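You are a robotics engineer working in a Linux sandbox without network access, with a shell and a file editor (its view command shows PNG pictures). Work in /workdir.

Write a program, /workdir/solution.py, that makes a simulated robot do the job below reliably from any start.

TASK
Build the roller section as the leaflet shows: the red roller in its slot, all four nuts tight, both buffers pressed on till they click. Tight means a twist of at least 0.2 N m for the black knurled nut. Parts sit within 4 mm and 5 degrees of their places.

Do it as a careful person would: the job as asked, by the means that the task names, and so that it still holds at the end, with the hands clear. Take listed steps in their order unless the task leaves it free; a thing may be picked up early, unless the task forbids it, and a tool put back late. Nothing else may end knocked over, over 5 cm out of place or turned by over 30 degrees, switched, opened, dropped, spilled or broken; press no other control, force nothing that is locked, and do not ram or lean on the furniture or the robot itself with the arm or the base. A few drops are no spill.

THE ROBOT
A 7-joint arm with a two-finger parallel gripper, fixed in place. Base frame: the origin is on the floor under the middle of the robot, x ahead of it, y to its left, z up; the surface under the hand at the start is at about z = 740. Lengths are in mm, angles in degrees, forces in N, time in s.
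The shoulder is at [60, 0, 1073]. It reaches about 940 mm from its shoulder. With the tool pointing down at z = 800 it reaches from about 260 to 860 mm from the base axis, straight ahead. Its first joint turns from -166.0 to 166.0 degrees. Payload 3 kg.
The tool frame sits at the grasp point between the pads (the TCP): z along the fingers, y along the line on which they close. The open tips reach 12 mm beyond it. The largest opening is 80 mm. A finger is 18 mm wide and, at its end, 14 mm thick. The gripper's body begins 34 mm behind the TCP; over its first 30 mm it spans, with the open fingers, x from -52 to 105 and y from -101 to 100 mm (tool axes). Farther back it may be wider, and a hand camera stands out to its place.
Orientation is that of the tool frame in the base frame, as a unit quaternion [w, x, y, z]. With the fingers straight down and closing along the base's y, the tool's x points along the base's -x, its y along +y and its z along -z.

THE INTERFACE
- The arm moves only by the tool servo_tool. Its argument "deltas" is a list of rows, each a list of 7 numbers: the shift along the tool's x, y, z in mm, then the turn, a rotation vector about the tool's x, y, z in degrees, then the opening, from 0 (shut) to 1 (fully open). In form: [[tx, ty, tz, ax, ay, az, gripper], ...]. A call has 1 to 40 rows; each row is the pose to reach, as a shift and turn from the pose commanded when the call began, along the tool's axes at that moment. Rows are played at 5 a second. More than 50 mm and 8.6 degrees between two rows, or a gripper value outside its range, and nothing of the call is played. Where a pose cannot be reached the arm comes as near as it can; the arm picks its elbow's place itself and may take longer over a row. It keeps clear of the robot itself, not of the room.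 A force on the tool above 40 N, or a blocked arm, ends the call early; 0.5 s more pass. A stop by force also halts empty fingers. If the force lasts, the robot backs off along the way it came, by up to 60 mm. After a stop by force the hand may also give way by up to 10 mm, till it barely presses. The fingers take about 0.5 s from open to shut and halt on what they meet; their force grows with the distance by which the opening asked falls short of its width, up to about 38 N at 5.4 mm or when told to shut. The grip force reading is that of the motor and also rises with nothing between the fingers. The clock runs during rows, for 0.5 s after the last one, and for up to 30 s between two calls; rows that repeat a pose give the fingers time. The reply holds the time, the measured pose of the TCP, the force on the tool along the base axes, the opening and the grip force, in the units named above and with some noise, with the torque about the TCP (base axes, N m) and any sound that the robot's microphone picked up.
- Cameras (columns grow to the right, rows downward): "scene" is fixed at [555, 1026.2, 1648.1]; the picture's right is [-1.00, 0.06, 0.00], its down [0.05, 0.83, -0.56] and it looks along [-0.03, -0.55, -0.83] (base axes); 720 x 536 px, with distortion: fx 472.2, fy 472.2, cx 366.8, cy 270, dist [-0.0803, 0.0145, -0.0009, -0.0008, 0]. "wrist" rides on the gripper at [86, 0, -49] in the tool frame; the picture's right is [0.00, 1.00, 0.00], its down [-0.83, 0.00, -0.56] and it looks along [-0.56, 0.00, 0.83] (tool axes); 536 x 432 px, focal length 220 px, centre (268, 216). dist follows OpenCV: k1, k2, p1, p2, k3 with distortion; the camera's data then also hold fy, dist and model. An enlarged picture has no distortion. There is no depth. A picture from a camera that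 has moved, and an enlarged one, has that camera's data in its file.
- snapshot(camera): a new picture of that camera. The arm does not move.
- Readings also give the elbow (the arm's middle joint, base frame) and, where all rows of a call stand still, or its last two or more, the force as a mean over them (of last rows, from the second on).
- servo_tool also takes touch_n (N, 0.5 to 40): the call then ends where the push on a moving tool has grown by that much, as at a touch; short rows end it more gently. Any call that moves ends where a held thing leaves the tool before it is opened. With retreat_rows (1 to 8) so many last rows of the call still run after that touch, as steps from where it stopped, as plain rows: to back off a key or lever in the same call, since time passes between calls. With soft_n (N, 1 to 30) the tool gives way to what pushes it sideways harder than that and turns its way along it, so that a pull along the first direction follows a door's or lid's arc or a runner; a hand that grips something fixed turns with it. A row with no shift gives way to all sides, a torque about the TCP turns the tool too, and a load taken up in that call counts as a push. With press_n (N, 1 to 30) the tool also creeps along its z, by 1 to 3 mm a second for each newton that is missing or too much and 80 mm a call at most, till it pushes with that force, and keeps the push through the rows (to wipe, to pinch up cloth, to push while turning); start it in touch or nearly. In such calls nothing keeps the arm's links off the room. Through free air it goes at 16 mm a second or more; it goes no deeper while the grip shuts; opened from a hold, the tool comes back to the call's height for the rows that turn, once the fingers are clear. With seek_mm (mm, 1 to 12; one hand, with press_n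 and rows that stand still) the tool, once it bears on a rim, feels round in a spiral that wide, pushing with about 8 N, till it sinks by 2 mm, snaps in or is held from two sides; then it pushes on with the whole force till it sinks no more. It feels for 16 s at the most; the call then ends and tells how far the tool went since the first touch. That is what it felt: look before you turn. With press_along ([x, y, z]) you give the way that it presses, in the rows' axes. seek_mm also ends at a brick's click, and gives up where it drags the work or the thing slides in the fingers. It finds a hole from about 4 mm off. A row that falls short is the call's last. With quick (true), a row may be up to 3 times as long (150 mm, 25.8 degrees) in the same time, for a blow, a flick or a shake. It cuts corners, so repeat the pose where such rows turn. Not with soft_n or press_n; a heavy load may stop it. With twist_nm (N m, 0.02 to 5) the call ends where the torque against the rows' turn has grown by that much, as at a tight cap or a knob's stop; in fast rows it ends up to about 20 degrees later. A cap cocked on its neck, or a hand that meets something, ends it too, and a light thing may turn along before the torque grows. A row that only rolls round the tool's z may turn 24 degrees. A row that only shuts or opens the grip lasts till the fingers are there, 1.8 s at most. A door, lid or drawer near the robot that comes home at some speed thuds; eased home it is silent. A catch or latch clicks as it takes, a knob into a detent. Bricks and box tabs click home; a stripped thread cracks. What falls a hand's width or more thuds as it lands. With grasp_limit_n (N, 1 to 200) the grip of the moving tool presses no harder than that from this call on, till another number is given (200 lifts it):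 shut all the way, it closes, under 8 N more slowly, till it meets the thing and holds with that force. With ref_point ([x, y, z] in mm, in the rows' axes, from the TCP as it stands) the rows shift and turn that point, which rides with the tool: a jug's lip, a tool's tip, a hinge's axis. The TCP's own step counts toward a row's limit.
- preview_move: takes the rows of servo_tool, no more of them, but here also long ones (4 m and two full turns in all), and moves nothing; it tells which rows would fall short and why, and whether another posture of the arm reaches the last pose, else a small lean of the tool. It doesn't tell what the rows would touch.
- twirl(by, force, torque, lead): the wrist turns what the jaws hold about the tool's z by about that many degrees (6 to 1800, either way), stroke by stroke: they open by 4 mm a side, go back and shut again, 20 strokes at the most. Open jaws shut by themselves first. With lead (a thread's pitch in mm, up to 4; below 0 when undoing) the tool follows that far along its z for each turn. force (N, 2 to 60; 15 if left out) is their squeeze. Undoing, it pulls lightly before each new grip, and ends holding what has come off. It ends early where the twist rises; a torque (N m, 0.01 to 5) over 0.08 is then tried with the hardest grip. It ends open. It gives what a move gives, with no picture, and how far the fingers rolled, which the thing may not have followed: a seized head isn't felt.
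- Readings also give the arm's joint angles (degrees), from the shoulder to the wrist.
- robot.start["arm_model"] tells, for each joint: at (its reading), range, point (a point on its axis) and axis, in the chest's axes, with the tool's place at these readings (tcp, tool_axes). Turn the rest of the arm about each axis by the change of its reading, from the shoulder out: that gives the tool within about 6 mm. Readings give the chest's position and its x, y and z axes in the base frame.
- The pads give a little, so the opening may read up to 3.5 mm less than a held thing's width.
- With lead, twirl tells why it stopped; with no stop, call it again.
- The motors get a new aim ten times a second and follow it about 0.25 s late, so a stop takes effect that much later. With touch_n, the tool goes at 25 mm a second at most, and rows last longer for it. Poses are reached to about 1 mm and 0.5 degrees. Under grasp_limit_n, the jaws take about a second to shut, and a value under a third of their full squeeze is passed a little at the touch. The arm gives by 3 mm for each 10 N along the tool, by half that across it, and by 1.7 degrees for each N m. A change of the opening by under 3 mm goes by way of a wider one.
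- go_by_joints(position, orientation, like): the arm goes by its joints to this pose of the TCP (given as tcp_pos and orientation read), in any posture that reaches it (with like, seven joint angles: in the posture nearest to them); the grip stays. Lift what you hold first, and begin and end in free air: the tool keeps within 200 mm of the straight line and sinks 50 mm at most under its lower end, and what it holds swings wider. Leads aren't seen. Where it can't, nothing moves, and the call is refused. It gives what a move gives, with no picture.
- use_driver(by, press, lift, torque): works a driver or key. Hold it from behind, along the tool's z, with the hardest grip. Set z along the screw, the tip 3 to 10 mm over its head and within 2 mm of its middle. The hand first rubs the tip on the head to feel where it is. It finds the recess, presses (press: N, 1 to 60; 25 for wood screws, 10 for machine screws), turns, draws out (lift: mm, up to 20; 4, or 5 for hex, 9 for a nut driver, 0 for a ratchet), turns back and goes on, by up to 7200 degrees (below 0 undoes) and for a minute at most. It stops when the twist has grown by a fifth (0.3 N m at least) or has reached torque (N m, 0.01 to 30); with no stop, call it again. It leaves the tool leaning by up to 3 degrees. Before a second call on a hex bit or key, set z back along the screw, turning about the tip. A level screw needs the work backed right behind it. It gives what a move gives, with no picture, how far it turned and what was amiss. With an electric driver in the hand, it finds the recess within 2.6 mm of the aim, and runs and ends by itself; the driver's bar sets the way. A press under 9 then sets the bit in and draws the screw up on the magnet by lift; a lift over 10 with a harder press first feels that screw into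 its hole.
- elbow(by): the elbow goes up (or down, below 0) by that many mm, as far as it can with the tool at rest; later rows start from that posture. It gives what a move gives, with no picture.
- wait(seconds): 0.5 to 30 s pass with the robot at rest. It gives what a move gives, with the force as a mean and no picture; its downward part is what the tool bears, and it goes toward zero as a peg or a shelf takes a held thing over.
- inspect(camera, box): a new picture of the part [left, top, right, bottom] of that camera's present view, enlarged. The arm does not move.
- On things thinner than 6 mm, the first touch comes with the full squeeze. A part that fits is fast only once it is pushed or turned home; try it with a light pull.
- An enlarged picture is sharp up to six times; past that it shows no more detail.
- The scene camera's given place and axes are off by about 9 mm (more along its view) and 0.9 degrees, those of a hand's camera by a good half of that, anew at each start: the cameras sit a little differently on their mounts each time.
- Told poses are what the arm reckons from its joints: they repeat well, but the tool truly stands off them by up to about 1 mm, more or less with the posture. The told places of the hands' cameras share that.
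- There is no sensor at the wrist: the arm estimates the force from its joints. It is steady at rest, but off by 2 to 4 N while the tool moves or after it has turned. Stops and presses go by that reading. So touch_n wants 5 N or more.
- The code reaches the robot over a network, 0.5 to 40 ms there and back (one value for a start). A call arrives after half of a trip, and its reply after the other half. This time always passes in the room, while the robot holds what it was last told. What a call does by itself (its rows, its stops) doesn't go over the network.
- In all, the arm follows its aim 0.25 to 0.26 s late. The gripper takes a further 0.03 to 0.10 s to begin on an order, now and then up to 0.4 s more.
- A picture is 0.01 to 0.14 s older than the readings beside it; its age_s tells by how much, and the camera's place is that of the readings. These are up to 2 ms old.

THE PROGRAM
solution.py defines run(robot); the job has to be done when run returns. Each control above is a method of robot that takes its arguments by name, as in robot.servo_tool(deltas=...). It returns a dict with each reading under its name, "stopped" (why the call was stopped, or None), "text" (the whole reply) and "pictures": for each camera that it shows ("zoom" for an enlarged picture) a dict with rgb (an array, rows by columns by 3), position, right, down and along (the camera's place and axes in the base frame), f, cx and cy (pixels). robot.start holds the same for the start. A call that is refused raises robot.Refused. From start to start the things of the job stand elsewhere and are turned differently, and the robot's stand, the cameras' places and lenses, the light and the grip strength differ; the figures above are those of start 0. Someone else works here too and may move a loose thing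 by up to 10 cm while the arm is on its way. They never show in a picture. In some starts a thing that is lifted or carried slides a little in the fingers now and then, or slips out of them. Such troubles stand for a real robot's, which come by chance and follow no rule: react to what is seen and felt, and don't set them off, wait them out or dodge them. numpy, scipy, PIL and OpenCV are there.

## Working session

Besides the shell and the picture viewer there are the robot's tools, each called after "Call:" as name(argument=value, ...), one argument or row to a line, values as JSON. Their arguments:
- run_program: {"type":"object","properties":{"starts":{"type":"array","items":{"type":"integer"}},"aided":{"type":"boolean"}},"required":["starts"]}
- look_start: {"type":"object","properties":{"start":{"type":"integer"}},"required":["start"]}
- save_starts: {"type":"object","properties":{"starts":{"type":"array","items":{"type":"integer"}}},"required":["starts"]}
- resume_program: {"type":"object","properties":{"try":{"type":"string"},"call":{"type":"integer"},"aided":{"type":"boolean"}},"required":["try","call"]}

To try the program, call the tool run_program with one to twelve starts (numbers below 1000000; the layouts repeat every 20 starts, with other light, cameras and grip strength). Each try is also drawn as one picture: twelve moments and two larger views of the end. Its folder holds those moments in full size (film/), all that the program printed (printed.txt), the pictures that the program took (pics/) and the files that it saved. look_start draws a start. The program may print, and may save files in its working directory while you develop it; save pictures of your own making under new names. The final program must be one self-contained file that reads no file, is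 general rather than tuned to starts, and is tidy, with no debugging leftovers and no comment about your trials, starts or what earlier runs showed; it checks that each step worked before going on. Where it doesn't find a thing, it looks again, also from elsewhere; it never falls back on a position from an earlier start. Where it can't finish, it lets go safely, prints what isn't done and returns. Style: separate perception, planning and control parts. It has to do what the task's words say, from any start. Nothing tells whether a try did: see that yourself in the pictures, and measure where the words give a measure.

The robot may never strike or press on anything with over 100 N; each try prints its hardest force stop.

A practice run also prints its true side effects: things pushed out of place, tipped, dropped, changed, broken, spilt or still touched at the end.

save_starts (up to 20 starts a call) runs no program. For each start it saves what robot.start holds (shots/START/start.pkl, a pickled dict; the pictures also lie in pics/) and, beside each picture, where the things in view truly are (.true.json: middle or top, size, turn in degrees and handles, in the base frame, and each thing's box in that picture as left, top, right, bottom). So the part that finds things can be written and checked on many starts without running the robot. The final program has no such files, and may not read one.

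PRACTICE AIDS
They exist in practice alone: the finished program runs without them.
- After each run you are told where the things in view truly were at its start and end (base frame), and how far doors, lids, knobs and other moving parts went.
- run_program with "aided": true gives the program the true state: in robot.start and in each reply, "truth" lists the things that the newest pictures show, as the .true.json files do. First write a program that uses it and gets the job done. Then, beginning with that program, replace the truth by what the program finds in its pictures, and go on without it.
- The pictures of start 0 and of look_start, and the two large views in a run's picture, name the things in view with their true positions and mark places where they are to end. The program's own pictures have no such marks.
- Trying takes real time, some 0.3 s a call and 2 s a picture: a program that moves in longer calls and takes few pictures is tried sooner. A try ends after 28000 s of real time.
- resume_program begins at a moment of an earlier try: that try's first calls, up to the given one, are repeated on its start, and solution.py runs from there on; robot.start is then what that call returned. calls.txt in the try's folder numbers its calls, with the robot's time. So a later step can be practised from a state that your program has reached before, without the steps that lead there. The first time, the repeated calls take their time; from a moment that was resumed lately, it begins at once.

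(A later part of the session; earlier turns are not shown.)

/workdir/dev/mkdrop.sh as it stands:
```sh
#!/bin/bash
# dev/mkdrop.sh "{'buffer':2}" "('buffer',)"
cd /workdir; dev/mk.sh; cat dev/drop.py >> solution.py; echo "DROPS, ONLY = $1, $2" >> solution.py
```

```bash
cd /workdir && cat src/2_planning.py
```

```text
# ======================================================================================
# Planning
# ======================================================================================

SHOULDER, UPPER_ARM, FOREARM, WRIST_OFFSET, WRIST_HEIGHT = np.array([60.0, 0, 1073]), 326.6, 392.8, 88.0, 207.0
FOREARM_KINK, LINK_RADIUS = 12.1, 65.0
ROLL_MIDDLE, ROLL_RANGE = 225.0, 138.0
DOWN = np.diag([1.0, -1.0, -1.0])
STANDOFF, CARRY_HEIGHT = 70.0, 26.0
# A part counts as an obstacle once this share of its outline has been seen.
KNOWN = 0.6


def tool_pose(p, yaw, lean=(0, 0, 0)):
    """The tool pointing down with its x heading along yaw, then tipped by the rotation vector lean."""
    return Pose(p, turn(lean) @ turn(Z * yaw) @ DOWN)


def yaw_and_lean(tool):
    """Undoes tool_pose, counting the yaw so that it runs with the last joint."""
    lean = shortest_turn(-Z, tool.z)
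    return wrap(heading(turn(-lean) @ tool.x), heading(tool.p - SHOULDER) + ROLL_MIDDLE), lean


def straight(start, goal, step, turn_step=8.0):
    """Poses from start to goal, eased at both ends, that never take the last joint past its stop."""
    (yaw0, lean0), (yaw1, lean1) = yaw_and_lean(start), yaw_and_lean(goal)
    angle = np.hypot(yaw1 - yaw0, np.linalg.norm(lean1 - lean0))
    need = max(np.linalg.norm(goal.p - start.p) / step, angle / turn_step)
    count = int(np.ceil(need)) + 2 if need > 1 else 1
    k = np.arange(count) + 0.5
    shares = np.cumsum(np.minimum(np.minimum(k, count - k), 2))
    return [tool_pose(start.p + s * (goal.p - start.p), yaw0 + s * (yaw1 - yaw0), lean0 + s * (lean1 - lean0))
            for s in shares / shares[-1]]


def way_through(stops, step):
    return stops[:1] + [pose for a, b in zip(stops, stops[1:]) for pose in straight(a, b, step)]


def posture(tool):
    """Elbow, wrist and the last joint's distance from its middle, with the elbow up; None if out of reach."""
    flange = tool.p - WRIST_HEIGHT * tool.z
    forearm = unit(flange - SHOULDER)
    for _ in range(3):
        outward = unit(forearm - (forearm @ tool.z) * tool.z)
        wrist = flange - WRIST_OFFSET * outward
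        span, way = np.linalg.norm(wrist - SHOULDER), unit(wrist - SHOULDER)
        if span > UPPER_ARM + FOREARM - 12:
            return None
        hinge = unit(np.cross(way, Z))
        lift = np.degrees(np.arccos((UPPER_ARM ** 2 + span ** 2 - FOREARM ** 2) / (2 * UPPER_ARM * span)))
        elbow = SHOULDER + UPPER_ARM * turn(hinge * lift) @ way
        forearm = turn(-hinge * FOREARM_KINK) @ unit(wrist - elbow)
    return elbow, wrist, wrap(heading(tool.R.T @ outward) - ROLL_MIDDLE)


@functools.cache
def hand_skin(opening):
    """Points on the hand in the tool's axes, and the room that each of them should keep."""
    body = [Solid.spanning(Pose(), *span).skin(7 if span[1][2] > -60 else 16) for span in HAND_BODY]
    fingers = np.vstack([solid.skin(4) for solid in finger_solids(Pose(), opening)])
    points = np.vstack([*body, fingers])
    return points, np.where(np.arange(len(points)) < len(points) - len(fingers), 2.5, 0.5)


class World:
    """What is known of the bench: the frame, the leaflet, the wooden holders and the parts."""

    def __init__(self, frame, leaflet):
        self.frame, self.leaflet, self.wood, self.spots = frame, leaflet, None, []
        self.loose, self.fitted, self.phantoms, self.failed_grasps = [], [], [], []

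    def assembly(self):
        return frame_solids(self.frame) + [solid for part in self.fitted for solid in part.solids()]

    def solids(self, without=None):
        parts = [solid for part in self.loose + self.fitted if part is not without and part.seen > KNOWN
                 for solid in part.solids()]
        return frame_solids(self.frame) + leaflet_solids(self.leaflet) + parts

    def gaps(self, points, solids):
        """Each point's distance from the bench and the solids; only small distances are exact."""
        gaps = points[:, 2] - self.frame.p[2]
        middle = points.mean(axis=0)
        radius = np.linalg.norm(points - middle, axis=1).max() + 20
        for solid in solids:
            if solid.distance(middle[None])[0] < radius:
                gaps = np.minimum(gaps, solid.distance(points))
        return gaps

    def credit(self, part):
        """How much to believe in a part: less where a close look has shown nothing before."""
        misses = sum(other.kind is part.kind and np.linalg.norm(other.pose.p - part.pose.p) < 30 for other in self.phantoms)
        return part.seen - 0.3 * misses

    def in_range(self, point):
        """Whether the hand might get at something there: not too far off, and not behind the leaflet."""
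        x, y, _ = self.leaflet.local(point)
        return np.linalg.norm(level(point - SHOULDER)) < 940 and (abs(x) > LEAFLET_HALF + 10 or y < 5)

    def has_room_for(self, part):
        """Whether a part could be there: not inside the frame, and not afloat."""
        fixed = self.assembly()
        lowest = part.corners()[:, 2].min() - self.frame.p[2]
        resting = lowest < 24 or self.gaps(part.corners(), fixed).min() < 5
        core = part.pose(0.75 * part.kind.faces[0].corners) - Z * np.clip(lowest, -10, 0)
        return resting and np.mean(self.gaps(core, fixed) < -2.5) < 0.05

    def by_frame(self, part):
        return (abs(self.frame.local(part.pose.p)[:2]) < np.add(PLATE_HALF, 30)).all()

    def accounted_for(self, load):
        """Whether the whereabouts of all the parts are known."""
        known = [part for part in self.loose + self.fitted if part.seen > KNOWN]
        return all(sum(part.kind is kind for part in [*known, load]) >= kind.count for kind in KINDS)

    def clearance(self, tool, opening, solids):
        """The room to spare round the hand and the arm; below zero where the pose is not to be taken."""
        arm = posture(tool)
        if arm is None or abs(arm[2]) > ROLL_RANGE:
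            return -np.inf
        joints = (SHOULDER, arm[0], arm[1], tool.p - WRIST_HEIGHT * tool.z)
        links = np.vstack([np.linspace(a, b, 15) for a, b in zip(joints, joints[1:])])
        skin, keep = hand_skin(round(opening))
        points = tool(skin)
        gaps = self.gaps(points, solids)
        if self.wood:
            gaps = np.minimum(gaps, self.wood.distance(points))
        return min((gaps - keep).min(), leaflet_solids(self.leaflet)[0].distance(links).min() - LINK_RADIUS)

    def open_approach(self, tool, opening, solids):
        """Whether the hand can come to the pose along its own axis."""
        return all(self.clearance(backed(tool, by), opening, solids) > 0 for by in (0, 12, 35, STANDOFF))

    def route(self, start, goal, opening, load=None):
        """Poses to pass on the way from start to goal. load is a carried part, posed in the tool's axes."""
        solids = self.solids()

        def room(tool):
            gap = self.clearance(tool, opening, solids)
            return min(gap, self.gaps(tool(load.corners()), solids).min()) if load else gap

        needed = min(8, room(start) - 1, room(goal) - 1)
        turning_place = self.frame.p - 40 * self.leaflet.y
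        detours = [[], [Pose(turning_place, start.R)], [Pose(turning_place, goal.R)]]
        if load and load.kind is not BAR:
            detours = (self.ways_down_frame if load.kind in ROLLERS else self.ways_round_frame)(start, goal) + detours
        low, high = sorted((start.p[2], goal.p[2]))
        for height, detour in itertools.product((high, high + 40, low + 100, low, high + 100, high + 220), detours):
            stops = [start, *[Pose((*place.p[:2], height), place.R) for place in (start, *detour, goal)], goal]
            if all(room(tool) >= needed for tool in way_through(stops, 25)):
                if load and load.kind is not BAR and self.accounted_for(load):
                    stops = [start, *self.lowered(way_through(stops[1:-1], 15), start, goal, load, room), goal]
                return [b for a, b in zip(stops, stops[1:]) if apart(a, b) > 0.01]
        raise Trouble('there is no clear way for the arm')

    def lowered(self, way, start, goal, load, room):
        """The way brought down as near to the bench as there is room for, so that a load has no long fall."""
        def lowest(tool):
            while tool(load.corners())[:, 2].min() > self.frame.p[2] + CARRY_HEIGHT + 4 and room(tool) > 14:
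                tool = tool.shifted(-4 * Z)
            return tool.p[2]

        heights = np.array([start.p[2], *map(lowest, way), goal.p[2]])
        heights = np.max([heights[:-2], heights[1:-1], heights[2:]], axis=0)
        steps = np.arange(len(way))
        heights = (heights - 18 * abs(steps - steps[:, None])).max(axis=1)
        return [Pose((*tool.p[:2], height), tool.R) for tool, height in zip(way, heights)]

    def ways_down_frame(self, start, goal):
        """A detour that brings a roller in from the frame's end, where one that slips just drops onto the rails."""
        (x, y, _), there = self.frame.local([start.p, goal.p])
        return [[Pose(self.frame((-265, 0, 0)), goal.R)]] if x < 0 and abs(y) > 20 > abs(there[1]) else []

    def ways_round_frame(self, start, goal):
        """Detours that keep a small part from being carried over the rollers, where no finger could follow it."""
        line = self.frame.local(np.linspace(start.p, goal.p, 30))
        if not (abs(line[:, :2]) < (STUD_X - 20, PLATE_HALF[1] + 20)).all(axis=1).any():
            return []
        y = np.sign(line[-1, 1]) * (PLATE_HALF[1] + 55)
        return [[Pose(self.frame((line[0, 0], y, 0)), first.R), Pose(self.frame((line[-1, 0], y, 0)), second.R)]
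                for first, second in ((start, goal), (start, start), (goal, goal))]


def backed(tool, by):
    return tool.shifted(-by * tool.z)


def apart(a, b, lever=57.0):
    """How far two poses differ in mm, with their turn counted at the end of a lever."""
    return np.linalg.norm(a.p - b.p) + lever * np.radians(np.linalg.norm(rotvec(a.R.T @ b.R)))


class Seat:
    """Where a part belongs, and how far above that it first meets the frame."""

    def __init__(self, name, kind, pose, entry):
        self.name, self.kind, self.pose, self.entry = name, kind, pose, entry
        self.part = Part(kind, pose.shifted(-Z * NUT_TRAVEL) if kind is NUT else pose, 1.0)

    def holds(self, part):
        """Whether the part, as it was seen, is in this place."""
        off = np.linalg.norm(part.corners() - self.part.corners(), axis=1).max()
        return part.seen > 0.8 * self.kind.proof and off < 3.5


def plan_seats(world, red_slot):
    """The leaflet's steps in order. The rollers go in from the buffers' end, and the bar farther from the
    leaflet goes on first."""
    frame = world.frame
    sides = (-1, 1) if frame.local(world.leaflet.p)[1] > 0 else (1, -1)
    nut_z = RAIL_TOP + 2 * BAR.half[2] + NUT.half[2] + NUT_TRAVEL
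    groups = (
        ('roller', [(RED_ROLLER if k == red_slot else GREY_ROLLER, (x, 0, AXLE_Z)) for k, x in enumerate(SLOTS)][::-1], 29),
        ('bar', [(BAR, (0, side * RAIL_Y, RAIL_TOP + BAR.half[2])) for side in sides], STUD_TOP - RAIL_TOP),
        ('nut', [(NUT, (x, side * RAIL_Y, nut_z)) for side in sides for x in (-STUD_X, STUD_X)], 4.5),
        ('buffer', [(BUFFER, (PIN_X, side * PIN_Y, BLOCK_TOP + BUFFER.half[2])) for side in sides], PIN_TOP - BLOCK_TOP))
    return [Seat(f'{name} {number}', kind, frame @ Pose(place), entry)
            for name, places, entry in groups for number, (kind, place) in enumerate(places, 1)]


class Hold:
    """A way to grip a part: the tool's pose in the part's axes, the width between the pads, and its cost.

    The plain hold comes down the part's z with the pads closing along its y. It may be moved along x, and turned
    as a whole. pitch tips it about the line of closing, and lean sideways, which the closing pads then undo."""

    def __init__(self, width, rise, along=0, pitch=0, lean=0, cost=0, turned=(0, 0, 0)):
        def tool(side_lean):
            return Pose(X * along, turn(turned) @ turn(X * side_lean) @ turn(Y * pitch)) @ tool_pose(Z * rise, 0)

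        self.width, self.tool, self.closed = width, tool(lean), tool(0)
        self.cost = cost + abs(lean) + abs(pitch) / 4


def both_ways(*angles):
    return list(dict.fromkeys(sign * angle for angle in angles for sign in (1, -1)))


# A roller is held by its hubs. A bar is held half a slot off its middle, so that a finger fits between two drums.
# A nut or buffer that lies on its side is held aslant, so that the hand can turn it upright.
HUB_HOLDS = [Hold(74, 18.5, lean=lean, cost=3 * abs(lean)) for lean in both_ways(0, 3)]
CARRYING_HOLDS = {
    GREY_ROLLER: HUB_HOLDS,
    RED_ROLLER: HUB_HOLDS,
    BAR: [Hold(16, 10, along, lean=lean, cost=cost)
          for along, cost in ((-32, 0), (32, 8)) for lean in both_ways(0, 3, 6)],
    NUT: [Hold(26, rise, pitch=pitch, cost=rise) for rise in (12.5, 14) for pitch in both_ways(0, 10, 20)]
         + [Hold(26, 7, pitch=pitch, cost=30) for pitch in both_ways(45, 52)],
    BUFFER: [Hold(24, 16, pitch=pitch) for pitch in both_ways(0, 10, 20)]
            + [Hold(24, 10, pitch=pitch, cost=20) for pitch in both_ways(45, 52, 59)]}

# These holds only serve to bring a part out into the open.
DRUM_HOLDS = ([Hold(48, 7, turned=Z * 90, pitch=pitch) for pitch in both_ways(0, 15, 30)]
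              + [Hold(48, 20, turned=Z * 90, pitch=pitch) for pitch in both_ways(45, 60)]
              + [Hold(DRUM_LENGTH, 25)])
FREEING_HOLDS = {
    GREY_ROLLER: DRUM_HOLDS,
    RED_ROLLER: DRUM_HOLDS,
    BAR: [Hold(width, rise + shallow, along, pitch, lean, shallow, X * tipped)
          for width, rise, tipped in ((16, 8, 0), (8, 11, 90)) for shallow in (0, 2, 4) for along in both_ways(189)
          for pitch in both_ways(0, 12, 24) for lean in both_ways(0, 7, 14, 21)],
    NUT: [Hold(26, 15.5, pitch=pitch) for pitch in both_ways(0, 15, 30)]
         + [Hold(26, rise, pitch=pitch) for rise in (5, 11) for pitch in both_ways(90, 70)]
         + [Hold(11, rise, turned=X * 90) for rise in (5, 12)],
    BUFFER: [Hold(24, rise, pitch=pitch) for rise in (5, 10) for pitch in both_ways(90, 70, 110, 50, 130)]
            + [Hold(40, rise, turned=X * 90) for rise in (5, 12)] + [Hold(24, 25)]}


def symmetries(kind):
    """The turns that leave a part looking as it did."""
    if kind is BAR:
        return [Pose(R=turn(180 * axis)) for axis in (0 * X, X, Y, Z)]
    flips = (0,) if kind is BUFFER else (0, 180)
    return [Pose(R=turn(X * flip) @ turn(np.eye(3)[kind.round_axis] * spin))
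            for flip in flips for spin in range(0, 360, 15)]


def ranked(kind, pose, holds, now):
    """The (tool pose, hold) pairs for a part at pose, the least awkward first."""
    options, yaw_now = [], yaw_and_lean(now)[0]
    for symmetry, hold in itertools.product(symmetries(kind), holds):
        tool = pose @ symmetry @ hold.tool
        if tool.z[2] < -0.55:
            yaw, lean = yaw_and_lean(tool)
            roll = abs(yaw - heading(tool.p - SHOULDER) - ROLL_MIDDLE)
            cost = hold.cost + np.linalg.norm(lean) + abs(yaw - yaw_now) / 60 + max(0, roll - 100) / 3
            options.append((cost, tool, hold))
    return [option[1:] for option in sorted(options, key=lambda option: option[0])]


class Grasp:
    def __init__(self, tool, hold, opening):
        self.tool, self.hold, self.opening = tool, hold, opening


def grasps(world, part, holds, now, was=None):
    """Yields the grasps that the hand has room for. A part that is only imagined there gives its real self as was."""
    solids = world.solids(without=was or part)
    spares = (7,) if part.kind is NUT else (6,) if part.kind in ROLLERS else (16, 9)

    def failures(option):
        return sum(apart(option[0], failed) < 5 for failed in world.failed_grasps)

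    for tool, hold in sorted(ranked(part.kind, part.pose, holds, now), key=failures):
        for opening in hold.width + np.array(spares, float):
            if world.open_approach(tool, opening, solids) and body_clears(tool, part):
                yield Grasp(tool, hold, opening)
                break


def body_clears(tool, part):
    skin, keep = hand_skin(FULL_OPENING)
    return part.solids()[0].distance(tool(skin[keep > 1])).min() > 2


class Grip:
    """How a part sits in the hand: a hold as it was measured."""

    def __init__(self, kind, tool, width):
        self.kind, self.tool, self.width, self.cost = kind, tool, width, 0

    release = property(lambda self: min(self.width + 9, FULL_OPENING))

    def load(self):
        return Part(self.kind, self.tool.inverse())


def plan_placing(world, seat, grip, now, was=None):
    """The tool's pose that brings the gripped part to its seat, or None."""
    solids, above = world.solids(without=was), {BAR: 8, NUT: 1, BUFFER: 1}.get(seat.kind, 3.5)
    opening = min(grip.release + 5, FULL_OPENING)
    for tool, _ in ranked(seat.kind, seat.pose, [grip], now):
        if all(world.clearance(tool.shifted(Z * rise), opening, solids) > 0 for rise in (above, 40)):
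            return tool
    return None


def plan_pick(world, part, seat, now, was=None):
    """A grasp from which the part can go straight to its seat, or None."""
    usable = {}
    for grasp in grasps(world, part, CARRYING_HOLDS[part.kind], now, was):
        if grasp.hold not in usable:
            grip = Grip(part.kind, grasp.hold.closed, grasp.hold.width)
            usable[grasp.hold] = plan_placing(world, seat, grip, now, was or part)
        if usable[grasp.hold]:
            return grasp
    return None


def plan_freeing(world, part, seat, now):
    """For a part that cannot go straight to its seat: a grasp, and a resting place in the open from which it can."""
    kind = part.kind
    tipped = 90 if kind not in ROLLERS and abs(part.pose.z[2]) < 0.7 else 0
    height = abs(turn(X * tipped) @ kind.half)[2]
    options = list(itertools.islice(grasps(world, part, FREEING_HOLDS[kind] + CARRYING_HOLDS[kind], now), 12))
    for spot, yaw in itertools.product(world.spots, range(0, 360, 30)) if options else ():
        pose = upright(spot + Z * height, heading(spot - SHOULDER) - 90 + yaw) @ Pose(R=turn(X * tipped))
        if all(plan_pick(world, Part(kind, pose.turned(Z * off)), seat, now, part) for off in both_ways(12)):
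            rest = Seat('the open bench', kind, pose, 10)
            for grasp in options:
                if plan_placing(world, rest, Grip(kind, grasp.hold.closed, grasp.hold.width), now, part):
                    return grasp, rest
    return None


def plan_making_way(world, roller_seat, bar_seat, now):
    """The tool's pose at which a squeeze of the drum slides a seated roller away from the bar's side, or None."""
    tool = plan_placing(world, roller_seat, Grip(roller_seat.kind, tool_pose(Z * 28, 0), DRUM_LENGTH), now)
    return tool and tool.shifted(1.4 * unit(level(world.frame.p - bar_seat.pose.p)))


def plan_pull(world, bar, seat, now):
    """For a bar that the hand cannot take by its middle: a grasp of one end, and the tool's poses that pull it
    lengthwise into the open and, if it stands on edge, tip it over. None if there is no such way."""
    solids, on_edge = world.solids(without=bar), abs(bar.pose.z[2]) < 0.7
    for grasp in itertools.islice(grasps(world, bar, FREEING_HOLDS[BAR], now), 6):
        way = bar.pose.x * np.sign(bar.pose.local(grasp.tool.p)[0])
        out, lifted = unit(level(way)), grasp.tool.shifted(Z * 2)
        for distance in range(0, 300, 15):
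            pulled, tool = bar.pose.shifted(out * distance), lifted.shifted(out * distance)
            if world.clearance(tool, grasp.hold.width, solids) < 0:
                break
            lying = Part(BAR, upright((*pulled.p[:2], world.frame.p[2] + BAR.half[2]), heading(out)) if on_edge else pulled)
            if distance < 30 or not plan_pick(world, Part(BAR, lying.pose.shifted(-15 * out)), seat, now, bar):
                continue
            if not on_edge:
                return grasp, [lifted, tool]
            tip = tool(Z * 11)
            for rise, roll in itertools.product((20, 26, 34), (40, -40)):
                rolled = tool.turned(way * (roll + rotvec_about(way, tool.z, -Z)), tip).shifted(Z * rise)
                if world.clearance(rolled, grasp.opening, solids) > 0:
                    return grasp, [lifted, tool, tool.shifted(Z * rise), rolled]
    return None


def rotvec_about(axis, a, b):
    return shortest_turn(a - axis * (a @ axis), b - axis * (b @ axis)) @ axis


def within_reach(tool):
    """The pose, drawn towards the robot as far as is needed to reach it with ease."""
    outward = unit(level(tool.p - SHOULDER))
    nearer = (tool.shifted(-outward * by) for by in range(0, 400, 10))
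    return next((pose for pose in nearer if posture(pose.shifted(outward * 10))), tool)


def overview_poses(frame, second):
    """High places from which the hand camera sees the whole bench, looking towards the robot or away from it."""
    inward = unit(level(SHOULDER - frame.p))
    places = ((-200, 90), (280, 130), (40, 150)) if second else ((0, -10), (-260, -30), (290, 50))
    points = [frame((x, 0, 340)) + inward * offset for x, offset in places]
    return [within_reach(tool_pose(p, heading(p - SHOULDER) + (180 if second else 335))) for p in points]


def calibration_poses(frame):
    """Low places over both ends of the frame, with the hand turned two ways."""
    yaw = wrap(heading(frame.x), heading(frame.p - SHOULDER) + 270)
    yaw += 0 if abs(yaw - heading(frame.p - SHOULDER) - 270) < 90 else 180
    poses = []
    for end, turned in ((-1, 0), (-1, -90), (1, -90), (1, 0)):
        tool = tool_pose(frame((150 * end, 0, 185)), yaw + turned)
        poses.append(tool.shifted(-25 * tool.x))
    return poses


def inspection_poses(world, part, now):
    """Two places from which the hand camera sees a part well."""
    middle = part.pose.p
    axis = part.pose.x if part.kind is BAR else world.frame.x
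    yaw = min((wrap(heading(axis) + flip, heading(middle - SHOULDER) + 260) for flip in (0, 180)),
              key=lambda angle: abs(angle - heading(middle - SHOULDER) - 260))
    solids, poses = world.solids(), []
    for side in (-80, 10):
        over = middle + bearing(yaw) * (100 if part.kind is BAR else 0) + side * world.leaflet.y
        options = [tool_pose(over + Z * rise + unit(level(SHOULDER - over)) * pull, yaw)
                   for pull in (0, 50, 100, 160) for rise in (115, 160, 220)]
        poses += itertools.islice((tool for tool in options if world.clearance(tool, FULL_OPENING, solids) > 12), 1)
    return poses
```

```bash
cd /workdir && cat src/3_control.py
```

```text
# ======================================================================================
# Control
# ======================================================================================

ROLL_STEP, STROKE = 23.9, 167.0
# The pads slip on a nut at about 0.0145 N m for each N of grip, so this grip tightens it well without harm.
WINDING_GRIP, FULL_GRIP = 30, 200


class Arm:
    """Moves the tool and keeps the latest readings. pose is where the tool is, aim where it was last told to be."""

    def __init__(self, robot):
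        self.robot = robot
        self.opening, self.clicked = robot.start['gripper_width'], False
        self.note(robot.start)

    def note(self, reply):
        w, x, y, z = reply['orientation']
        self.aim = self.pose = self.reading = Pose(reply['tcp_pos'], Rotation.from_quat([x, y, z, w]).as_matrix())
        self.width, self.elbow = reply['gripper_width'], np.array(reply['elbow'])
        self.stopped = reply['stopped']
        for sound in re.findall(r'snap|click|pop', ' '.join(re.findall(r'heard:.*', reply['text']))):
            self.clicked = sound != 'pop'

    def play(self, poses, **guards):
        """Plays the poses as rows and tells whether nothing stopped them."""
        while poses:
            rows = []
            for pose in poses[:40]:
                row = [*self.aim.local(pose.p), *rotvec(self.aim.R.T @ pose.R), min(self.opening / FULL_OPENING, 1)]
                if np.linalg.norm(row[3:6]) > 170:
                    break
                rows.append([float(value) for value in row])
            self.note(self.robot.servo_tool(deltas=rows, **guards))
            if self.stopped:
                return False
            last, poses = poses[len(rows) - 1], poses[len(rows):]
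            if apart(self.pose, last) < 1.8:
                self.aim = last.shifted(0.25 * (self.pose.p - last.p)).turned(0.25 * rotvec(self.pose.R @ last.R.T))
        return True

    def move(self, *stops, step=45.0, rest=1):
        """Goes through free air by way of the stops, and rests for so many rows at the last."""
        poses = [pose for a, b in zip((self.aim, *stops), stops) for pose in straight(a, b, step)]
        if not self.play(poses + [stops[-1]] * rest):
            raise Trouble(f'a move was stopped: {self.stopped}')
        if apart(self.pose, stops[-1]) > 12:
            raise Trouble('a move fell short')

    def settle(self, goal):
        """Goes to goal as exactly as the arm can."""
        for _ in range(2):
            self.move(goal, step=15, rest=2)
            if apart(self.pose, goal) < 1.2:
                break

    def feel(self, goal, step, force):
        """Goes towards goal till it meets that force, and tells how far short of it the tool stayed."""
        self.play(straight(self.aim, goal, step) + [goal], touch_n=force)
        return np.linalg.norm(goal.p - self.pose.p)

    def set_fingers(self, opening):
        self.opening = opening
        self.play([self.aim] * 3, grasp_limit_n=FULL_GRIP)

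    def press(self, force, **search):
        """Pushes straight down with that force."""
        self.play([self.aim] * 8, press_n=force, press_along=(self.aim.R.T @ -Z).tolist(), **search)

    def wind(self, start, opening, gently=False):
        """One clockwise stroke of the wrist: grips at start, turns, opens and turns back. Returns how far it
        turned and, for a gentle stroke, whether the pads rode up on the knurls of a nut that would not follow."""
        self.opening, slipped = 0, False
        self.play([start] * 3, grasp_limit_n=WINDING_GRIP)
        if gently:
            widths = [self.width]
            while len(widths) < 20 and not slipped:
                self.roll([3])
                widths.append(self.width)
                slipped = min(widths[-2:]) - min(widths) > 0.25
            self.roll(np.linspace(0, 1.3 * KNURL_PITCH, 8))
        else:
            self.roll([*np.arange(ROLL_STEP, STROKE, ROLL_STEP), STROKE], twist_nm=1.0)
        turned, self.opening = wrap(heading(start.x) - heading(self.aim.x), 90), opening
        if not self.roll([0, *np.linspace(0, -turned, int(abs(turned) / ROLL_STEP) + 2)]):
            raise Trouble(f'a move was stopped: {self.stopped}')
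        return turned, slipped

    def roll(self, angles, **guards):
        return self.play([self.aim @ Pose(R=turn(Z * angle)) for angle in angles], **guards)

    def raise_elbow(self):
        """Brings the elbow back up if it has drifted to the side."""
        model = posture(self.pose)
        if model and model[0][2] - self.elbow[2] > 6:
            self.note(self.robot.elbow(by=float(model[0][2] - self.elbow[2])))


class Eyes:
    """Takes pictures with the scene camera and the hand camera."""

    def __init__(self, robot, arm):
        self.robot, self.arm = robot, arm
        self.scene = Camera('scene', robot.start['pictures']['scene'])
        self.wrist = Camera('wrist', robot.start['pictures']['wrist'])
        self.wrist.learn_mount(self.wrist.picture, arm.reading)
        self.bench = np.array([r * bearing(a) + Z * BENCH_Z for r in range(500, 950, 30) for a in range(-60, 90, 3)])

    def view(self, camera, picture, weight=1.0):
        if camera.on_hand:
            camera.learn_mount(picture, self.arm.reading)
            self.arm.pose = camera.tool_at(picture)
        hand = hand_solids(self.arm.pose, self.arm.width)
        blockers = hand[:1] + hand[len(HAND_BODY):] if camera.on_hand else hand
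        return View(camera, picture, told_pose(picture), blockers, weight)

    def look(self, camera):
        view = self.view(camera, self.robot.snapshot(camera=camera.name)['pictures'][camera.name])
        view.balance(self.bench)
        return view

    def zoom(self, camera, points, weight=1.0):
        """An enlarged view of the points and a little round them, in a list that is empty if they are out of sight."""
        told = (self.arm.pose @ camera.mount).shifted(camera.offset) if camera.on_hand else told_pose(camera.picture)
        whole = View(camera, camera.picture, told, [])
        points = points[whole.shows(points)]
        if not len(points):
            return []
        pixels, border = whole.project(points), 14 * whole.scale(points)[:, None]
        low, high = (pixels - border).min(axis=0), (pixels + border).max(axis=0)
        size = whole.size * np.clip(((high - low) / whole.size).max(), 1 / 5.5, 1)
        corner = np.clip((low + high - size) / 2, 0, whole.size - size)
        box = [int(value) for value in (*corner, *(corner + size))]
        return [self.view(camera, self.robot.inspect(camera=camera.name, box=box)['pictures']['zoom'], weight)]
```

```bash
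cd /workdir && cat src/4_job.py
```

```text
# ======================================================================================
# The job
# ======================================================================================

HIGH_Z, ATTEMPTS = 1110.0, 8
BAR_SEARCH = 0.9 * np.array([0 * X, Y, -Y, X, -X])


class Job:
    def __init__(self, robot):
        self.troubles = (Trouble, robot.Refused)
        self.arm = Arm(robot)
        self.eyes = Eyes(robot, self.arm)
        self.world, self.grip, self.picked_at = None, None, None
        self.seats, self.started, self.way_made_for = [], None, None
        self.surveys, self.misses = 0, collections.Counter()

    # ---- Getting to know the bench ----

    def begin(self):
        """Finds the frame and the leaflet, reads the leaflet and trues up both cameras on the frame."""
        arm, eyes = self.arm, self.eyes
        arm.opening = FULL_OPENING
        arm.move(Pose((*arm.pose.p[:2], max(HIGH_Z, arm.pose.p[2])), arm.pose.R))
        frame = self.find_frame()
        eyes.bench = frame(grid(np.arange(-450, 450, 20), np.arange(-140, 200, 20), (0,)))
        views, leaflet = [], None
        for second in (False, True):
            views += self.overview(frame, second)
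            frame = spot_frame(views[-3], Chart(frame, (300, 300), 4)) or frame
            frame, seen = true_up_wrist(views, frame)
            leaflet = find_leaflet(views, Chart(frame, (500, 500), 6))
            if leaflet and seen > 0.6:
                break
        else:
            raise Trouble('the frame and the leaflet could not both be made out')
        self.world = World(frame, leaflet)
        red_slot = self.read_leaflet()
        close = []
        for tool in calibration_poses(frame):
            self.travel(tool)
            end = np.sign(frame.local(tool.p)[0])
            close += [eyes.look(eyes.wrist), *eyes.zoom(eyes.wrist, frame(end * grid((110, 215), (-55, 55), (0,)) + Z * 40))]
        self.world.frame, seen = true_up_wrist(views + close, frame)
        if seen < 0.6:
            raise Trouble('the frame could not be measured')
        self.seats = plan_seats(self.world, red_slot)
        self.true_up_scene()
        self.take_stock(views + [eyes.look(eyes.scene)])

    def find_frame(self):
        """Looks for the frame with the scene camera, and failing that with the hand camera from several places."""
        arm, eyes = self.arm, self.eyes
        chart = Chart(upright((400, 0, BENCH_Z)), (700, 1000), 6)
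        for azimuth in (None, 0, 40, -40, 80, -80):
            if azimuth is not None:
                arm.move(tool_pose(SHOULDER * X + 520 * bearing(azimuth) + Z * HIGH_Z, azimuth + 180))
            for camera in (eyes.scene, eyes.wrist):
                frame = spot_frame(eyes.look(camera), chart)
                if frame:
                    return frame
        raise Trouble('the frame is nowhere to be seen')

    def overview(self, frame, second):
        views = []
        for tool in overview_poses(frame, second):
            self.travel(tool)
            views.append(self.eyes.look(self.eyes.wrist))
        return views

    def true_up_scene(self):
        eyes, frame = self.eyes, self.world.frame
        self.travel(overview_poses(frame, False)[0])
        views = [eyes.look(eyes.scene)]
        aim_scene(views[0], frame)
        for end in (-1, 1):
            views += eyes.zoom(eyes.scene, frame(grid((30 * end, 225 * end), (-66, 66), (0, 50))))
        true_up_scene(views, frame)

    def read_leaflet(self):
        eyes, leaflet = self.eyes, self.world.leaflet
        panel = leaflet @ SHEET @ Pose(TOP_VIEW_MIDDLE)
        corners = panel(grid(*[(-half, half) for half in TOP_VIEW_HALF], (0,)))
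        for back, rise in ((230, 200), (260, 240), (200, 170)):
            place = panel.p - back * leaflet.y + Z * rise
            self.travel(tool_pose(place, heading(place - SHOULDER) + 345))
            for camera in (eyes.wrist, eyes.scene):
                slot = read_red_slot(eyes.zoom(camera, corners), leaflet)
                if slot is not None:
                    return slot
        raise Trouble('the leaflet could not be read')

    def take_stock(self, views):
        """Notes where the loose parts and the wooden holders are."""
        world = self.world
        chart = Chart(world.frame, (620, 400), 3)
        world.loose = []
        for kind in KINDS:
            missing = kind.count - sum(part.kind is kind for part in world.fitted)
            world.loose += find_parts(views, kind, missing, chart, world)
        from_above = [view for view in views if view.camera.on_hand]
        world.wood, world.spots = Wood(from_above, chart, world.solids()), open_spots(from_above, chart, world.solids())

    def survey(self):
        """Looks over the whole bench again, every other time from other places."""
        self.surveys += 1
        views = self.overview(self.world.frame, self.surveys % 2 == 0)
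        self.world.leaflet = find_leaflet(views, Chart(self.world.frame, (500, 500), 6)) or self.world.leaflet
        self.take_stock(views + [self.eyes.look(self.eyes.scene)])

    # ---- Moving about ----

    def travel(self, goal, step=45):
        arm = self.arm
        load = self.grip and self.grip.load()
        stops = self.world.route(arm.pose, goal, max(arm.width, arm.opening), load) if self.world else [goal]
        if stops:
            arm.move(*stops, step=min(step, 30) if load else step)
        arm.raise_elbow()

    def close_views(self, part):
        """Enlarged views of a part from where the hand is; a bar gets a whole view and one for each end."""
        eyes, corners = self.eyes, part.corners()
        if part.kind is not BAR:
            return eyes.zoom(eyes.wrist, corners)
        return [eyes.look(eyes.wrist), *[view for end in bar_ends(part) for view in eyes.zoom(eyes.wrist, end)]]

    def locate(self, part, doubt):
        """The part as it is seen from where the hand is. The scene camera only helps with a bar's slope."""
        views = self.close_views(part)
        for end in bar_ends(part) if part.kind is BAR else ():
            views += self.eyes.zoom(self.eyes.scene, end, weight=0.03)
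        return refit(views, part.kind, part.pose, doubt, self.world.solids(), WIDE)

    def inspect(self, part):
        """The part as it is seen from two places close by, or None."""
        world, views = self.world, []
        self.arm.opening = FULL_OPENING
        for tool in inspection_poses(world, part, self.arm.pose):
            self.travel(tool)
            views += self.close_views(part)
        found = measure(views, part, world) if views else None
        if not found or found.seen < part.kind.proof:
            return None
        found.views = views
        return found

    # ---- Picking up ----

    def fetch(self, seat):
        """Gets a part for the seat into the hand, or at least into a better place."""
        arm, world = self.arm, self.world
        if not any(part.kind is seat.kind for part in world.loose):
            self.survey()
        parts = [part for part in world.loose if part.kind is seat.kind]
        if not parts:
            raise Trouble(f'no loose {seat.kind.name} is in sight')
        parts = [part for part in parts if world.by_frame(part)] or parts
        parts.sort(key=lambda part: (part.seen < KNOWN, world.leaflet.local(part.pose.p)[1]))
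        part = next((part for part in parts if plan_pick(world, squared(part, 25), seat, arm.pose)), parts[0])
        self.examine(part)
        grasp = plan_pick(world, part, seat, arm.pose)
        if grasp:
            self.take(part, grasp)
        elif part.kind is BAR:
            self.pull_clear(part, seat)
        else:
            self.lay_in_the_open(part, seat)

    def take(self, part, grasp):
        arm = self.arm
        self.grasp(part, grasp)
        self.world.loose.remove(part)
        self.grip, self.picked_at = Grip(part.kind, grasp.hold.closed, grasp.hold.width), arm.pose
        arm.move(arm.pose.shifted(Z * 25), step=10)
        if part.kind is BAR:
            arm.move(arm.pose.shifted(Z * 45), step=20)

    def lay_in_the_open(self, part, seat):
        """Moves a part that lies awkwardly to where the hand can take it properly."""
        plan = plan_freeing(self.world, part, seat, self.arm.pose)
        if not plan:
            self.give_up_on(part)
        grasp, rest = plan
        self.take(part, grasp)
        self.arm.feel(self.line_up(rest).shifted(-Z * 2), 2, 7)
        self.let_go()
        self.world.loose.append(Part(part.kind, rest.pose, 1.0))

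    def give_up_on(self, part):
        self.forget(part.kind)
        raise Trouble(f'the hand has no room to take the {part.kind.name}')

    def examine(self, part):
        """Measures a loose part from close by."""
        found = self.inspect(part)
        if not found:
            self.world.phantoms.append(part)
            self.lose_track(part)
        part.pose, part.seen, part.views = found.pose, found.seen, found.views

    def forget(self, kind):
        """Drops what is known of the loose parts of a kind, so that they will be looked for again."""
        self.world.loose = [part for part in self.world.loose if part.kind is not kind]

    def lose_track(self, part):
        self.forget(part.kind)
        raise Trouble(f'the {part.kind.name} is not where it was')

    def grasp(self, part, grasp):
        """Goes down to the part, takes a last look and grips it."""
        arm = self.arm
        self.travel(backed(grasp.tool, STANDOFF))
        arm.opening = grasp.opening
        tool = arm.feel(backed(grasp.tool, 24), 20, 10) < 3 and self.last_look(part, grasp.tool)
        there = tool and arm.feel(tool, 4, 7) < 2.5
        if there:
            arm.set_fingers(0)
        if not there or abs(arm.width - grasp.hold.width) > 3.8:
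            self.world.failed_grasps.append(grasp.tool)
            arm.set_fingers(grasp.opening)
            arm.move(backed(grasp.tool, STANDOFF), step=20)
            self.lose_track(part)

    def last_look(self, part, tool):
        """The grasp corrected by one more picture, or None if the part has gone."""
        view, solids = self.eyes.look(self.eyes.wrist), self.world.solids(without=part)
        if refit([view], part.kind, part.pose, (1.5, 1.5, 0.3), solids, NARROW).seen < 0.8 * part.kind.proof:
            return None
        found = refit(part.views + [view], part.kind, part.pose, (3, 3, 0.3), solids, NARROW)
        return tool.shifted(found.pose.p - part.pose.p)

    def pull_clear(self, bar, seat):
        """Pulls a bar out by its end to where its middle can be gripped."""
        arm = self.arm
        plan = plan_pull(self.world, bar, seat, arm.pose)
        if not plan:
            self.give_up_on(bar)
        grasp, stops = plan
        self.grasp(bar, grasp)
        try:
            for stop in stops:
                if arm.feel(stop, 5, 15) > 6:
                    raise Trouble('the bar caught on something')
        finally:
            arm.set_fingers(grasp.opening + 8)
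            arm.move(arm.pose.shifted(Z * STANDOFF), step=20)
            self.survey()

    # ---- Putting in ----

    def measure_grip(self):
        """Sees how the part sits in the fingers now."""
        arm, grip = self.arm, self.grip
        if arm.width < grip.width / 2:
            raise Trouble(f'the {grip.kind.name} has left the fingers')
        found = self.locate(Part(grip.kind, arm.pose @ grip.tool.inverse()), (0.7, 4, 2))
        if found.seen < 0.6 * grip.kind.proof:
            self.put_back()
            raise Trouble(f'the {grip.kind.name} cannot be made out in the fingers')
        grip.tool = found.pose.inverse() @ arm.pose

    def line_up(self, seat):
        """Brings the part over its seat, and returns the tool's pose that would seat it."""
        arm, rise, goal = self.arm, Z * (seat.entry + 7), None
        for _ in range(5):
            earlier, goal = goal, plan_placing(self.world, seat, self.grip, arm.pose)
            if not goal:
                self.put_back()
                raise Trouble(f'the {seat.kind.name} sits badly in the fingers')
            if apart(arm.pose, goal.shifted(rise)) > 30:
                self.travel(goal.shifted(rise + Z * (30 if seat.kind is BAR else 12)))
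                if arm.feel(goal.shifted(rise), 10, 10) > 8:
                    self.put_back()
                    raise Trouble(f'something is in the way over the place of {seat.name}')
            arm.settle(goal.shifted(rise))
            if earlier and apart(earlier, goal, max(seat.kind.half)) < 2:
                return goal
            self.measure_grip()
        raise Trouble(f'the {seat.kind.name} keeps shifting in the fingers')

    def place(self, seat):
        """Lowers the part into its seat and lets go."""
        goal = self.line_up(seat)
        lower = {BAR: self.lower_bar, NUT: self.lower_nut, BUFFER: self.lower_buffer}.get(seat.kind, self.lower_roller)
        if not lower(goal, seat):
            self.misses[seat] += 1
            self.arm.move(goal.shifted(Z * (seat.entry + 10)), step=8)
            if self.misses[seat] % (len(BAR_SEARCH) if seat.kind is BAR else 2) == 0:
                self.put_back()
            raise Trouble(f'{seat.name} did not go down into its place')
        self.let_go()

    def lower_roller(self, goal, seat):
        return self.arm.feel(goal.shifted(Z * 12), 5, 7) < 3 and self.arm.feel(goal, 2, 7) < 4

    def lower_bar(self, goal, seat):
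        """Goes down onto the studs, aiming a little differently after each miss, and then on past the hubs."""
        arm, frame = self.arm, self.world.frame
        goal = goal.shifted(frame.R @ BAR_SEARCH[self.misses[seat] % len(BAR_SEARCH)])
        if arm.feel(goal.shifted(Z * 10), 2, 7) > 2:
            return False
        self.measure_grip()
        holes = seat.pose.local((arm.pose @ self.grip.tool.inverse())([X * STUD_X, -X * STUD_X]))
        if holes[:, 2].max() > seat.entry - 4:
            return False
        outward = 0.6 * unit(level(seat.pose.p - frame.p))
        arm.feel(goal.shifted(outward + Z * 9), 1, 7)
        arm.feel(goal.shifted(outward + Z * 4), 1, 7)
        return True

    def make_way(self, bar_seat):
        """Slides each roller away from the bar's side, or else the bar may come to rest on its hub."""
        arm = self.arm
        seats = [seat for seat in self.seats if seat.kind in ROLLERS]
        for seat in sorted(seats, key=lambda seat: np.linalg.norm(seat.pose.p - arm.pose.p)):
            arm.opening = FULL_OPENING
            tool = plan_making_way(self.world, seat, bar_seat, arm.pose)
            if tool:
                self.travel(tool, step=20)
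                arm.set_fingers(0)
                missing = abs(arm.width - DRUM_LENGTH) > 5
                arm.set_fingers(FULL_OPENING)
                if missing:
                    self.world.fitted.remove(seat.part)
                    self.lose_track(seat.part)
        arm.move(arm.aim.shifted(Z * 45), step=20)
        self.way_made_for = bar_seat

    def lower_nut(self, goal, seat):
        if self.arm.feel(goal, 1.5, 6) > 2.5:
            self.arm.press(8, seek_mm=4)
        return self.arm.pose.p[2] - goal.p[2] < 2.5

    def lower_buffer(self, goal, seat):
        """Slips the buffer over its pin. It is let go before it clicks, since a rigid grip could work it loose."""
        arm, rise = self.arm, 7
        arm.clicked = False
        if arm.feel(goal.shifted(Z * rise), 1.5, 7) > 6:
            arm.press(8, seek_mm=4)
        return arm.pose.p[2] - goal.p[2] < rise + 6

    def let_go(self):
        self.arm.set_fingers(self.grip.release)
        self.grip = None
        self.arm.move(self.arm.pose.shifted(Z * 20), self.arm.pose.shifted(Z * 60), step=15)

    def put_back(self):
        """Sets the held part down where it was taken from."""
        kind = self.grip.kind
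        self.travel(self.picked_at.shifted(Z * STANDOFF))
        self.arm.feel(self.picked_at, 3, 7)
        self.let_go()
        self.forget(kind)

    # ---- Making fast ----

    def find_on_post(self, seat, over):
        """From the tool pose over, sees that the nut or buffer is on its stud or pin, and how high it still sits."""
        self.travel(over)
        found = self.locate(Part(seat.kind, seat.part.pose.shifted(Z * 4)), (0.7, 4, 3))
        off = found.pose.p - seat.part.pose.p
        self.started = seat if found.seen > 0.8 * seat.kind.proof and np.linalg.norm(level(off)) < 3 else None
        if not self.started:
            self.forget(seat.kind)
            raise Trouble(f'{seat.name} is not on its post')
        return off[2]

    def tighten(self, seat):
        """Runs the nut down its whole thread, and turns on till the fingers have slipped on it three times."""
        arm, opening = self.arm, 2 * NUT.half[0] + 6
        down = tool_pose(seat.part.pose.p + Z * 11, heading(seat.pose.p - SHOULDER) + ROLL_MIDDLE + 105)
        height = self.find_on_post(seat, down.shifted(Z * 52))
        left, slips = np.clip(height + 1.5, 0, NUT_TRAVEL), 0
        arm.opening = opening
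        arm.settle(down.shifted(Z * 21))
        if arm.feel(down.shifted(Z * left), 3, 7) > 2.5:
            arm.move(down.shifted(Z * 67), step=15)
            raise Trouble(f'the fingers do not fit round {seat.name}')
        gently = False
        for _ in range(30):
            turned, slipped = arm.wind(down.shifted(Z * max(left - 0.3, 0)), opening, gently)
            left, slips = left - THREAD_PITCH * turned / 360, (slips + 1) * slipped
            gently = slipped or (left < -0.5 and not gently)
            if slips == 3 or left < -4:
                break
        arm.move(arm.aim.shifted(Z * 20), arm.aim.shifted(Z * 60), step=15)
        turned_past_the_end = left < -4 and height < 2
        if slips < 3 and not turned_past_the_end:
            raise Trouble(f'{seat.name} did not come tight')

    def press_home(self, seat):
        """Presses on the buffer's top with shut fingers till it clicks."""
        arm = self.arm
        top = tool_pose(seat.pose.p + Z * (BUFFER.half[2] + TIP), heading(seat.pose.p - SHOULDER) + ROLL_MIDDLE + 45)
        self.find_on_post(seat, top.shifted(Z * 45))
        arm.set_fingers(0)
        arm.feel(top.shifted(Z * 12), 5, 7)
        arm.feel(top.shifted(-Z * 4), 1.5, 12)
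        for force in (18, 28):
            if not arm.clicked:
                arm.press(force)
        arm.move(top.shifted(Z * 15), top.shifted(Z * 45), step=15)
        arm.set_fingers(FULL_OPENING / 2)
        if not arm.clicked:
            raise Trouble(f'{seat.name} did not click')

    def check(self, seat):
        """Looks whether the part is in its place, and if it does not seem so, looks again from elsewhere."""
        found = self.locate(seat.part, (2, 2, 3))
        if not seat.holds(found):
            found = self.inspect(seat.part)
        if not found or not seat.holds(found):
            self.forget(seat.kind)
            if found and seat is not self.started:
                self.world.loose.append(found)
            raise Trouble(f'{seat.name} is not in its place')
        self.world.fitted.append(seat.part)

    def install(self, seat):
        """Fetches a part and puts it in; one that is already on its stud or pin is only made fast."""
        if seat.kind is BAR and seat is not self.way_made_for:
            self.make_way(seat)
        if seat is not self.started:
            for _ in range(3):
                if not self.grip:
                    self.fetch(seat)
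            if not self.grip:
                raise Trouble(f'the {seat.kind.name} could not be taken up')
            self.place(seat)
        if seat.kind is NUT:
            self.tighten(seat)
        elif seat.kind is BUFFER:
            self.press_home(seat)
        self.check(seat)

    def recover(self):
        """After trouble: notes whether the part is still held, and gets the hand into the open."""
        arm = self.arm
        arm.set_fingers(arm.opening)
        if self.grip and arm.width < self.grip.width / 2:
            self.forget(self.grip.kind)
            self.grip = None
        lowest = BENCH_Z + 130
        if arm.pose.p[2] < lowest:
            arm.feel(Pose((*arm.pose.p[:2], lowest), arm.pose.R), 10, 25)

    def pending(self):
        return [seat for seat in self.seats if seat.part not in self.world.fitted]

    def build(self):
        try:
            self.begin()
        except self.troubles as trouble:
            print(f'looking round: {trouble}')
            self.begin()
        failures = collections.Counter()
        while self.pending():
            seat = self.pending()[0]
            try:
                self.install(seat)
            except self.troubles as trouble:
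                print(f'{seat.name}: {trouble}')
                self.recover()
                failures[seat] += 1
                if failures[seat] == ATTEMPTS:
                    raise Trouble(f'{seat.name} could not be fitted') from trouble

    def withdraw(self):
        """Sets down whatever is still held and takes the hand away from the work."""
        try:
            if self.grip:
                self.put_back()
            if self.world:
                self.travel(overview_poses(self.world.frame, False)[0])
        except self.troubles:
            if self.grip:
                self.arm.feel(Pose((*self.arm.pose.p[:2], BENCH_Z), self.arm.pose.R), 5, 7)
                self.arm.set_fingers(self.grip.release)
            self.arm.feel(self.arm.pose.shifted(Z * 100), 10, 25)


def run(robot):
    job = Job(robot)
    try:
        job.build()
        print('The roller section is built.')
    except job.troubles as trouble:
        print(f'Stopped: {trouble}. Not done: {", ".join(seat.name for seat in job.pending()) or "everything"}.')
    finally:
        job.withdraw()
```

```bash
cd /workdir && cat dev/rec.py dev/tr.sh dev/v.py && dev/mkdrop.sh "{'roller':1}" "('roller',)"
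```

```text
# ---- dev recorder ----
import pickle as _pk, time as _time, traceback as _tb
np.set_printoptions(precision=2, suppress=True, linewidth=200)
_STD = ('clock', 'tcp_pos', 'orientation', 'force', 'moment', 'gripper_width', 'gripper_force', 'joint angles', 'elbow', 'chest position', 'chest axes')
_trace = open('trace.txt', 'w'); _print = print
def print(*a, **k):
    _print(*a, file=_trace, flush=True); _print(*a) if not str(a[0]).startswith(('   ', '~')) else None
class _Rec:
    def __init__(s, robot):
        s._r = robot; s.start = robot.start; s.Refused = robot.Refused; s.log = [('start', {}, s._slim(robot.start))]; s.t0 = _time.time()
    def _slim(s, r):
        r = dict(r); r['pictures'] = {k: {a: b for a, b in v.items() if a != 'rgb'} for k, v in r.get('pictures', {}).items()}; return r
    def __getattr__(s, name):
        f = getattr(s._r, name)
        def call(**kw):
            r = f(**kw); s.log.append((name, kw, s._slim(r)))
            if name not in ('snapshot', 'inspect'):
                ex = [l for l in r['text'].split('\n') if l.split(':')[0] not in _STD and not l.startswith('joints allow') and not l.startswith('truth')]
                q = r.get('joint angles', [0] * 7)
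                print(f"   #{len(s.log)-1} {name[:5]} n={len(kw.get('deltas', []))} { {k: v for k, v in kw.items() if k != 'deltas'} or ''} p={r.get("tcp_pos")} F={r.get("force")} M={r.get("moment")[2]} w={r.get('gripper_width')} q3={q[2]:.0f} q7={q[6]:.0f} t={r.get('clock')} {ex or ''}")
            return r
        return call
_run = run
def run(robot):
    global REC
    REC = _Rec(robot)
    try: _run(REC)
    except Exception: print(_tb.format_exc())
    finally:
        _pk.dump(REC.log, open('log.pkl', 'wb')); print('real time', _time.time() - REC.t0)


def _spy(name, show):
    f = globals()[name]
    def g(*a, **k):
        t = _time.time(); r = f(*a, **k)
        try: print('~', name, show(r, *a), '(%.1fs)' % (_time.time() - t))
        except Exception as e: print('~', name, 'spy', repr(e))
        return r
    globals()[name] = g
def _pp(p): return f'{p.kind.name} {p.pose.p} x{p.pose.x} z{p.pose.z} seen {p.seen:.2f}'
def _pg(g): return g and f'tool {g.tool.p} yaw/lean {yaw_and_lean(g.tool)} open {g.opening} w {g.hold.width}'
_spy('find_parts', lambda r, *a: ''.join('\n~     ' + _pp(p) for p in r))
_spy('measure', lambda r, *a: _pp(r))
_spy('plan_pick', lambda r, *a: _pg(r))
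_spy('plan_pull', lambda r, *a: r and (_pg(r[0]), [s.p for s in r[1]]))
_spy('fit_frame', lambda r, v, *a: (r[0].p, heading(r[0].x), r[1], v[0].camera.correction.p, rotvec(v[0].camera.correction.R)))
_spy('find_leaflet', lambda r, *a: r and (r.p, heading(r.x)))
def _spym(name, after=None):
    f = getattr(Job, name)
    def g(self, *a, **k):
        print('~ ==', name, getattr(a[0], 'name', '') if a else '', 'real %.0f' % (_time.time() - REC.t0)); r = f(self, *a, **k)
        if after: print('~', name, after(self))
        return r
    setattr(Job, name, g)
for _n in ('fetch', 'place', 'tighten', 'survey', 'pull_clear', 'put_back', 'recover', 'make_way', 'press_home'): _spym(_n)
_loc = Job.locate
def _locate(self, part, doubt):
    pose = part.pose; f = _loc(self, part, doubt)
    if not self.grip: print('~ locate', part.kind.name, f and (pose.local(f.pose.p), rotvec(pose.R.T @ f.pose.R), round(f.seen, 2)))
    return f
Job.locate = _locate
_ll = Job.last_look
def _last(self, part, tool):
    t = _ll(self, part, tool); print('~ last look', t and t.p - tool.p); return t
Job.last_look = _last
_spym('measure_grip', lambda j: (j.grip.tool.inverse().p, rotvec(DOWN @ j.grip.tool.R.T), 'part', (j.arm.pose @ j.grip.tool.inverse()).p))

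# state pickles for resuming
class _P(_pk.Pickler):
    def persistent_id(s, o):
        if isinstance(o, _Rec): return 'REC'
        if isinstance(o, type) and globals().get(o.__name__) is o and o.__name__ in _CLS: return o.__name__
        if isinstance(o, View): return 'Z'
        if isinstance(o, Kind): return next(k for k, v in globals().items() if v is o)
class _U(_pk.Unpickler):
    def persistent_load(s, n): return globals()[n]
_CLS = {k for k, v in list(globals().items()) if isinstance(v, type) and v.__module__ == Job.__module__}
_fetch0, _begin0, _tight0 = Job.fetch, Job.begin, Job.tighten
RESUME = None
def _save(job):
    n = len(REC.log) - 1 + (RESUME[1] if RESUME else 0)
    with open(f'state_{n}.pkl', 'wb') as f: _P(f).dump({k: v for k, v in job.__dict__.items() if k != 'troubles'})
    print('~ state', n)
def _fetch(self, seat):
    _save(self); return _fetch0(self, seat)
def _begin(self):
    if not RESUME: return _begin0(self)
def _init(self, robot, _i=Job.__init__):
    if not RESUME: return _i(self, robot)
    import glob as _g
    self.__dict__.update(_U(open(_g.glob(f'/workdir/runs/{RESUME[0]}/state_{RESUME[1]}.pkl')[0], 'rb')).load())
    self.troubles = (Trouble, robot.Refused)
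    self.arm.clicked = False
Job.fetch, Job.begin, Job.__init__ = _fetch, _begin, _init
#!/bin/bash
# dev/tr.sh run from-pattern lines
f=$(ls -d /workdir/runs/$1*|head -1)/trace.txt
sed -n "/$2/,\$p" $f | grep -v "== measure_grip" | grep -v "^~ find_parts" | sed -e "s/np.float64//g; s/array//g; s/'mean force: [^']*'//; s/\[\] *$//; s/{'touch_n': \([0-9]*\)}/T\1/; s/ q3=[-0-9]* q7=[-0-9]*//; s/\([0-9]\.[0-9][0-9]\)[0-9]*/\1/g; s/  */ /g" | cut -c1-${4:-190} | head -${3:-80}
from load import *
import sys
st,D,log=replay(sys.argv[1],int(sys.argv[2]))
ks=[int(a) for a in sys.argv[3:]]
sheet([np.clip(D[k].rgb[...,::-1],0,255).astype(np.uint8) for k in ks if k in D],cols=3 if len(ks)>4 else 2, size=(536,432) if len(ks)>4 else (720,560))
print([ (k,D[k].camera.name) for k in ks if k in D])
1877 solution.py
```

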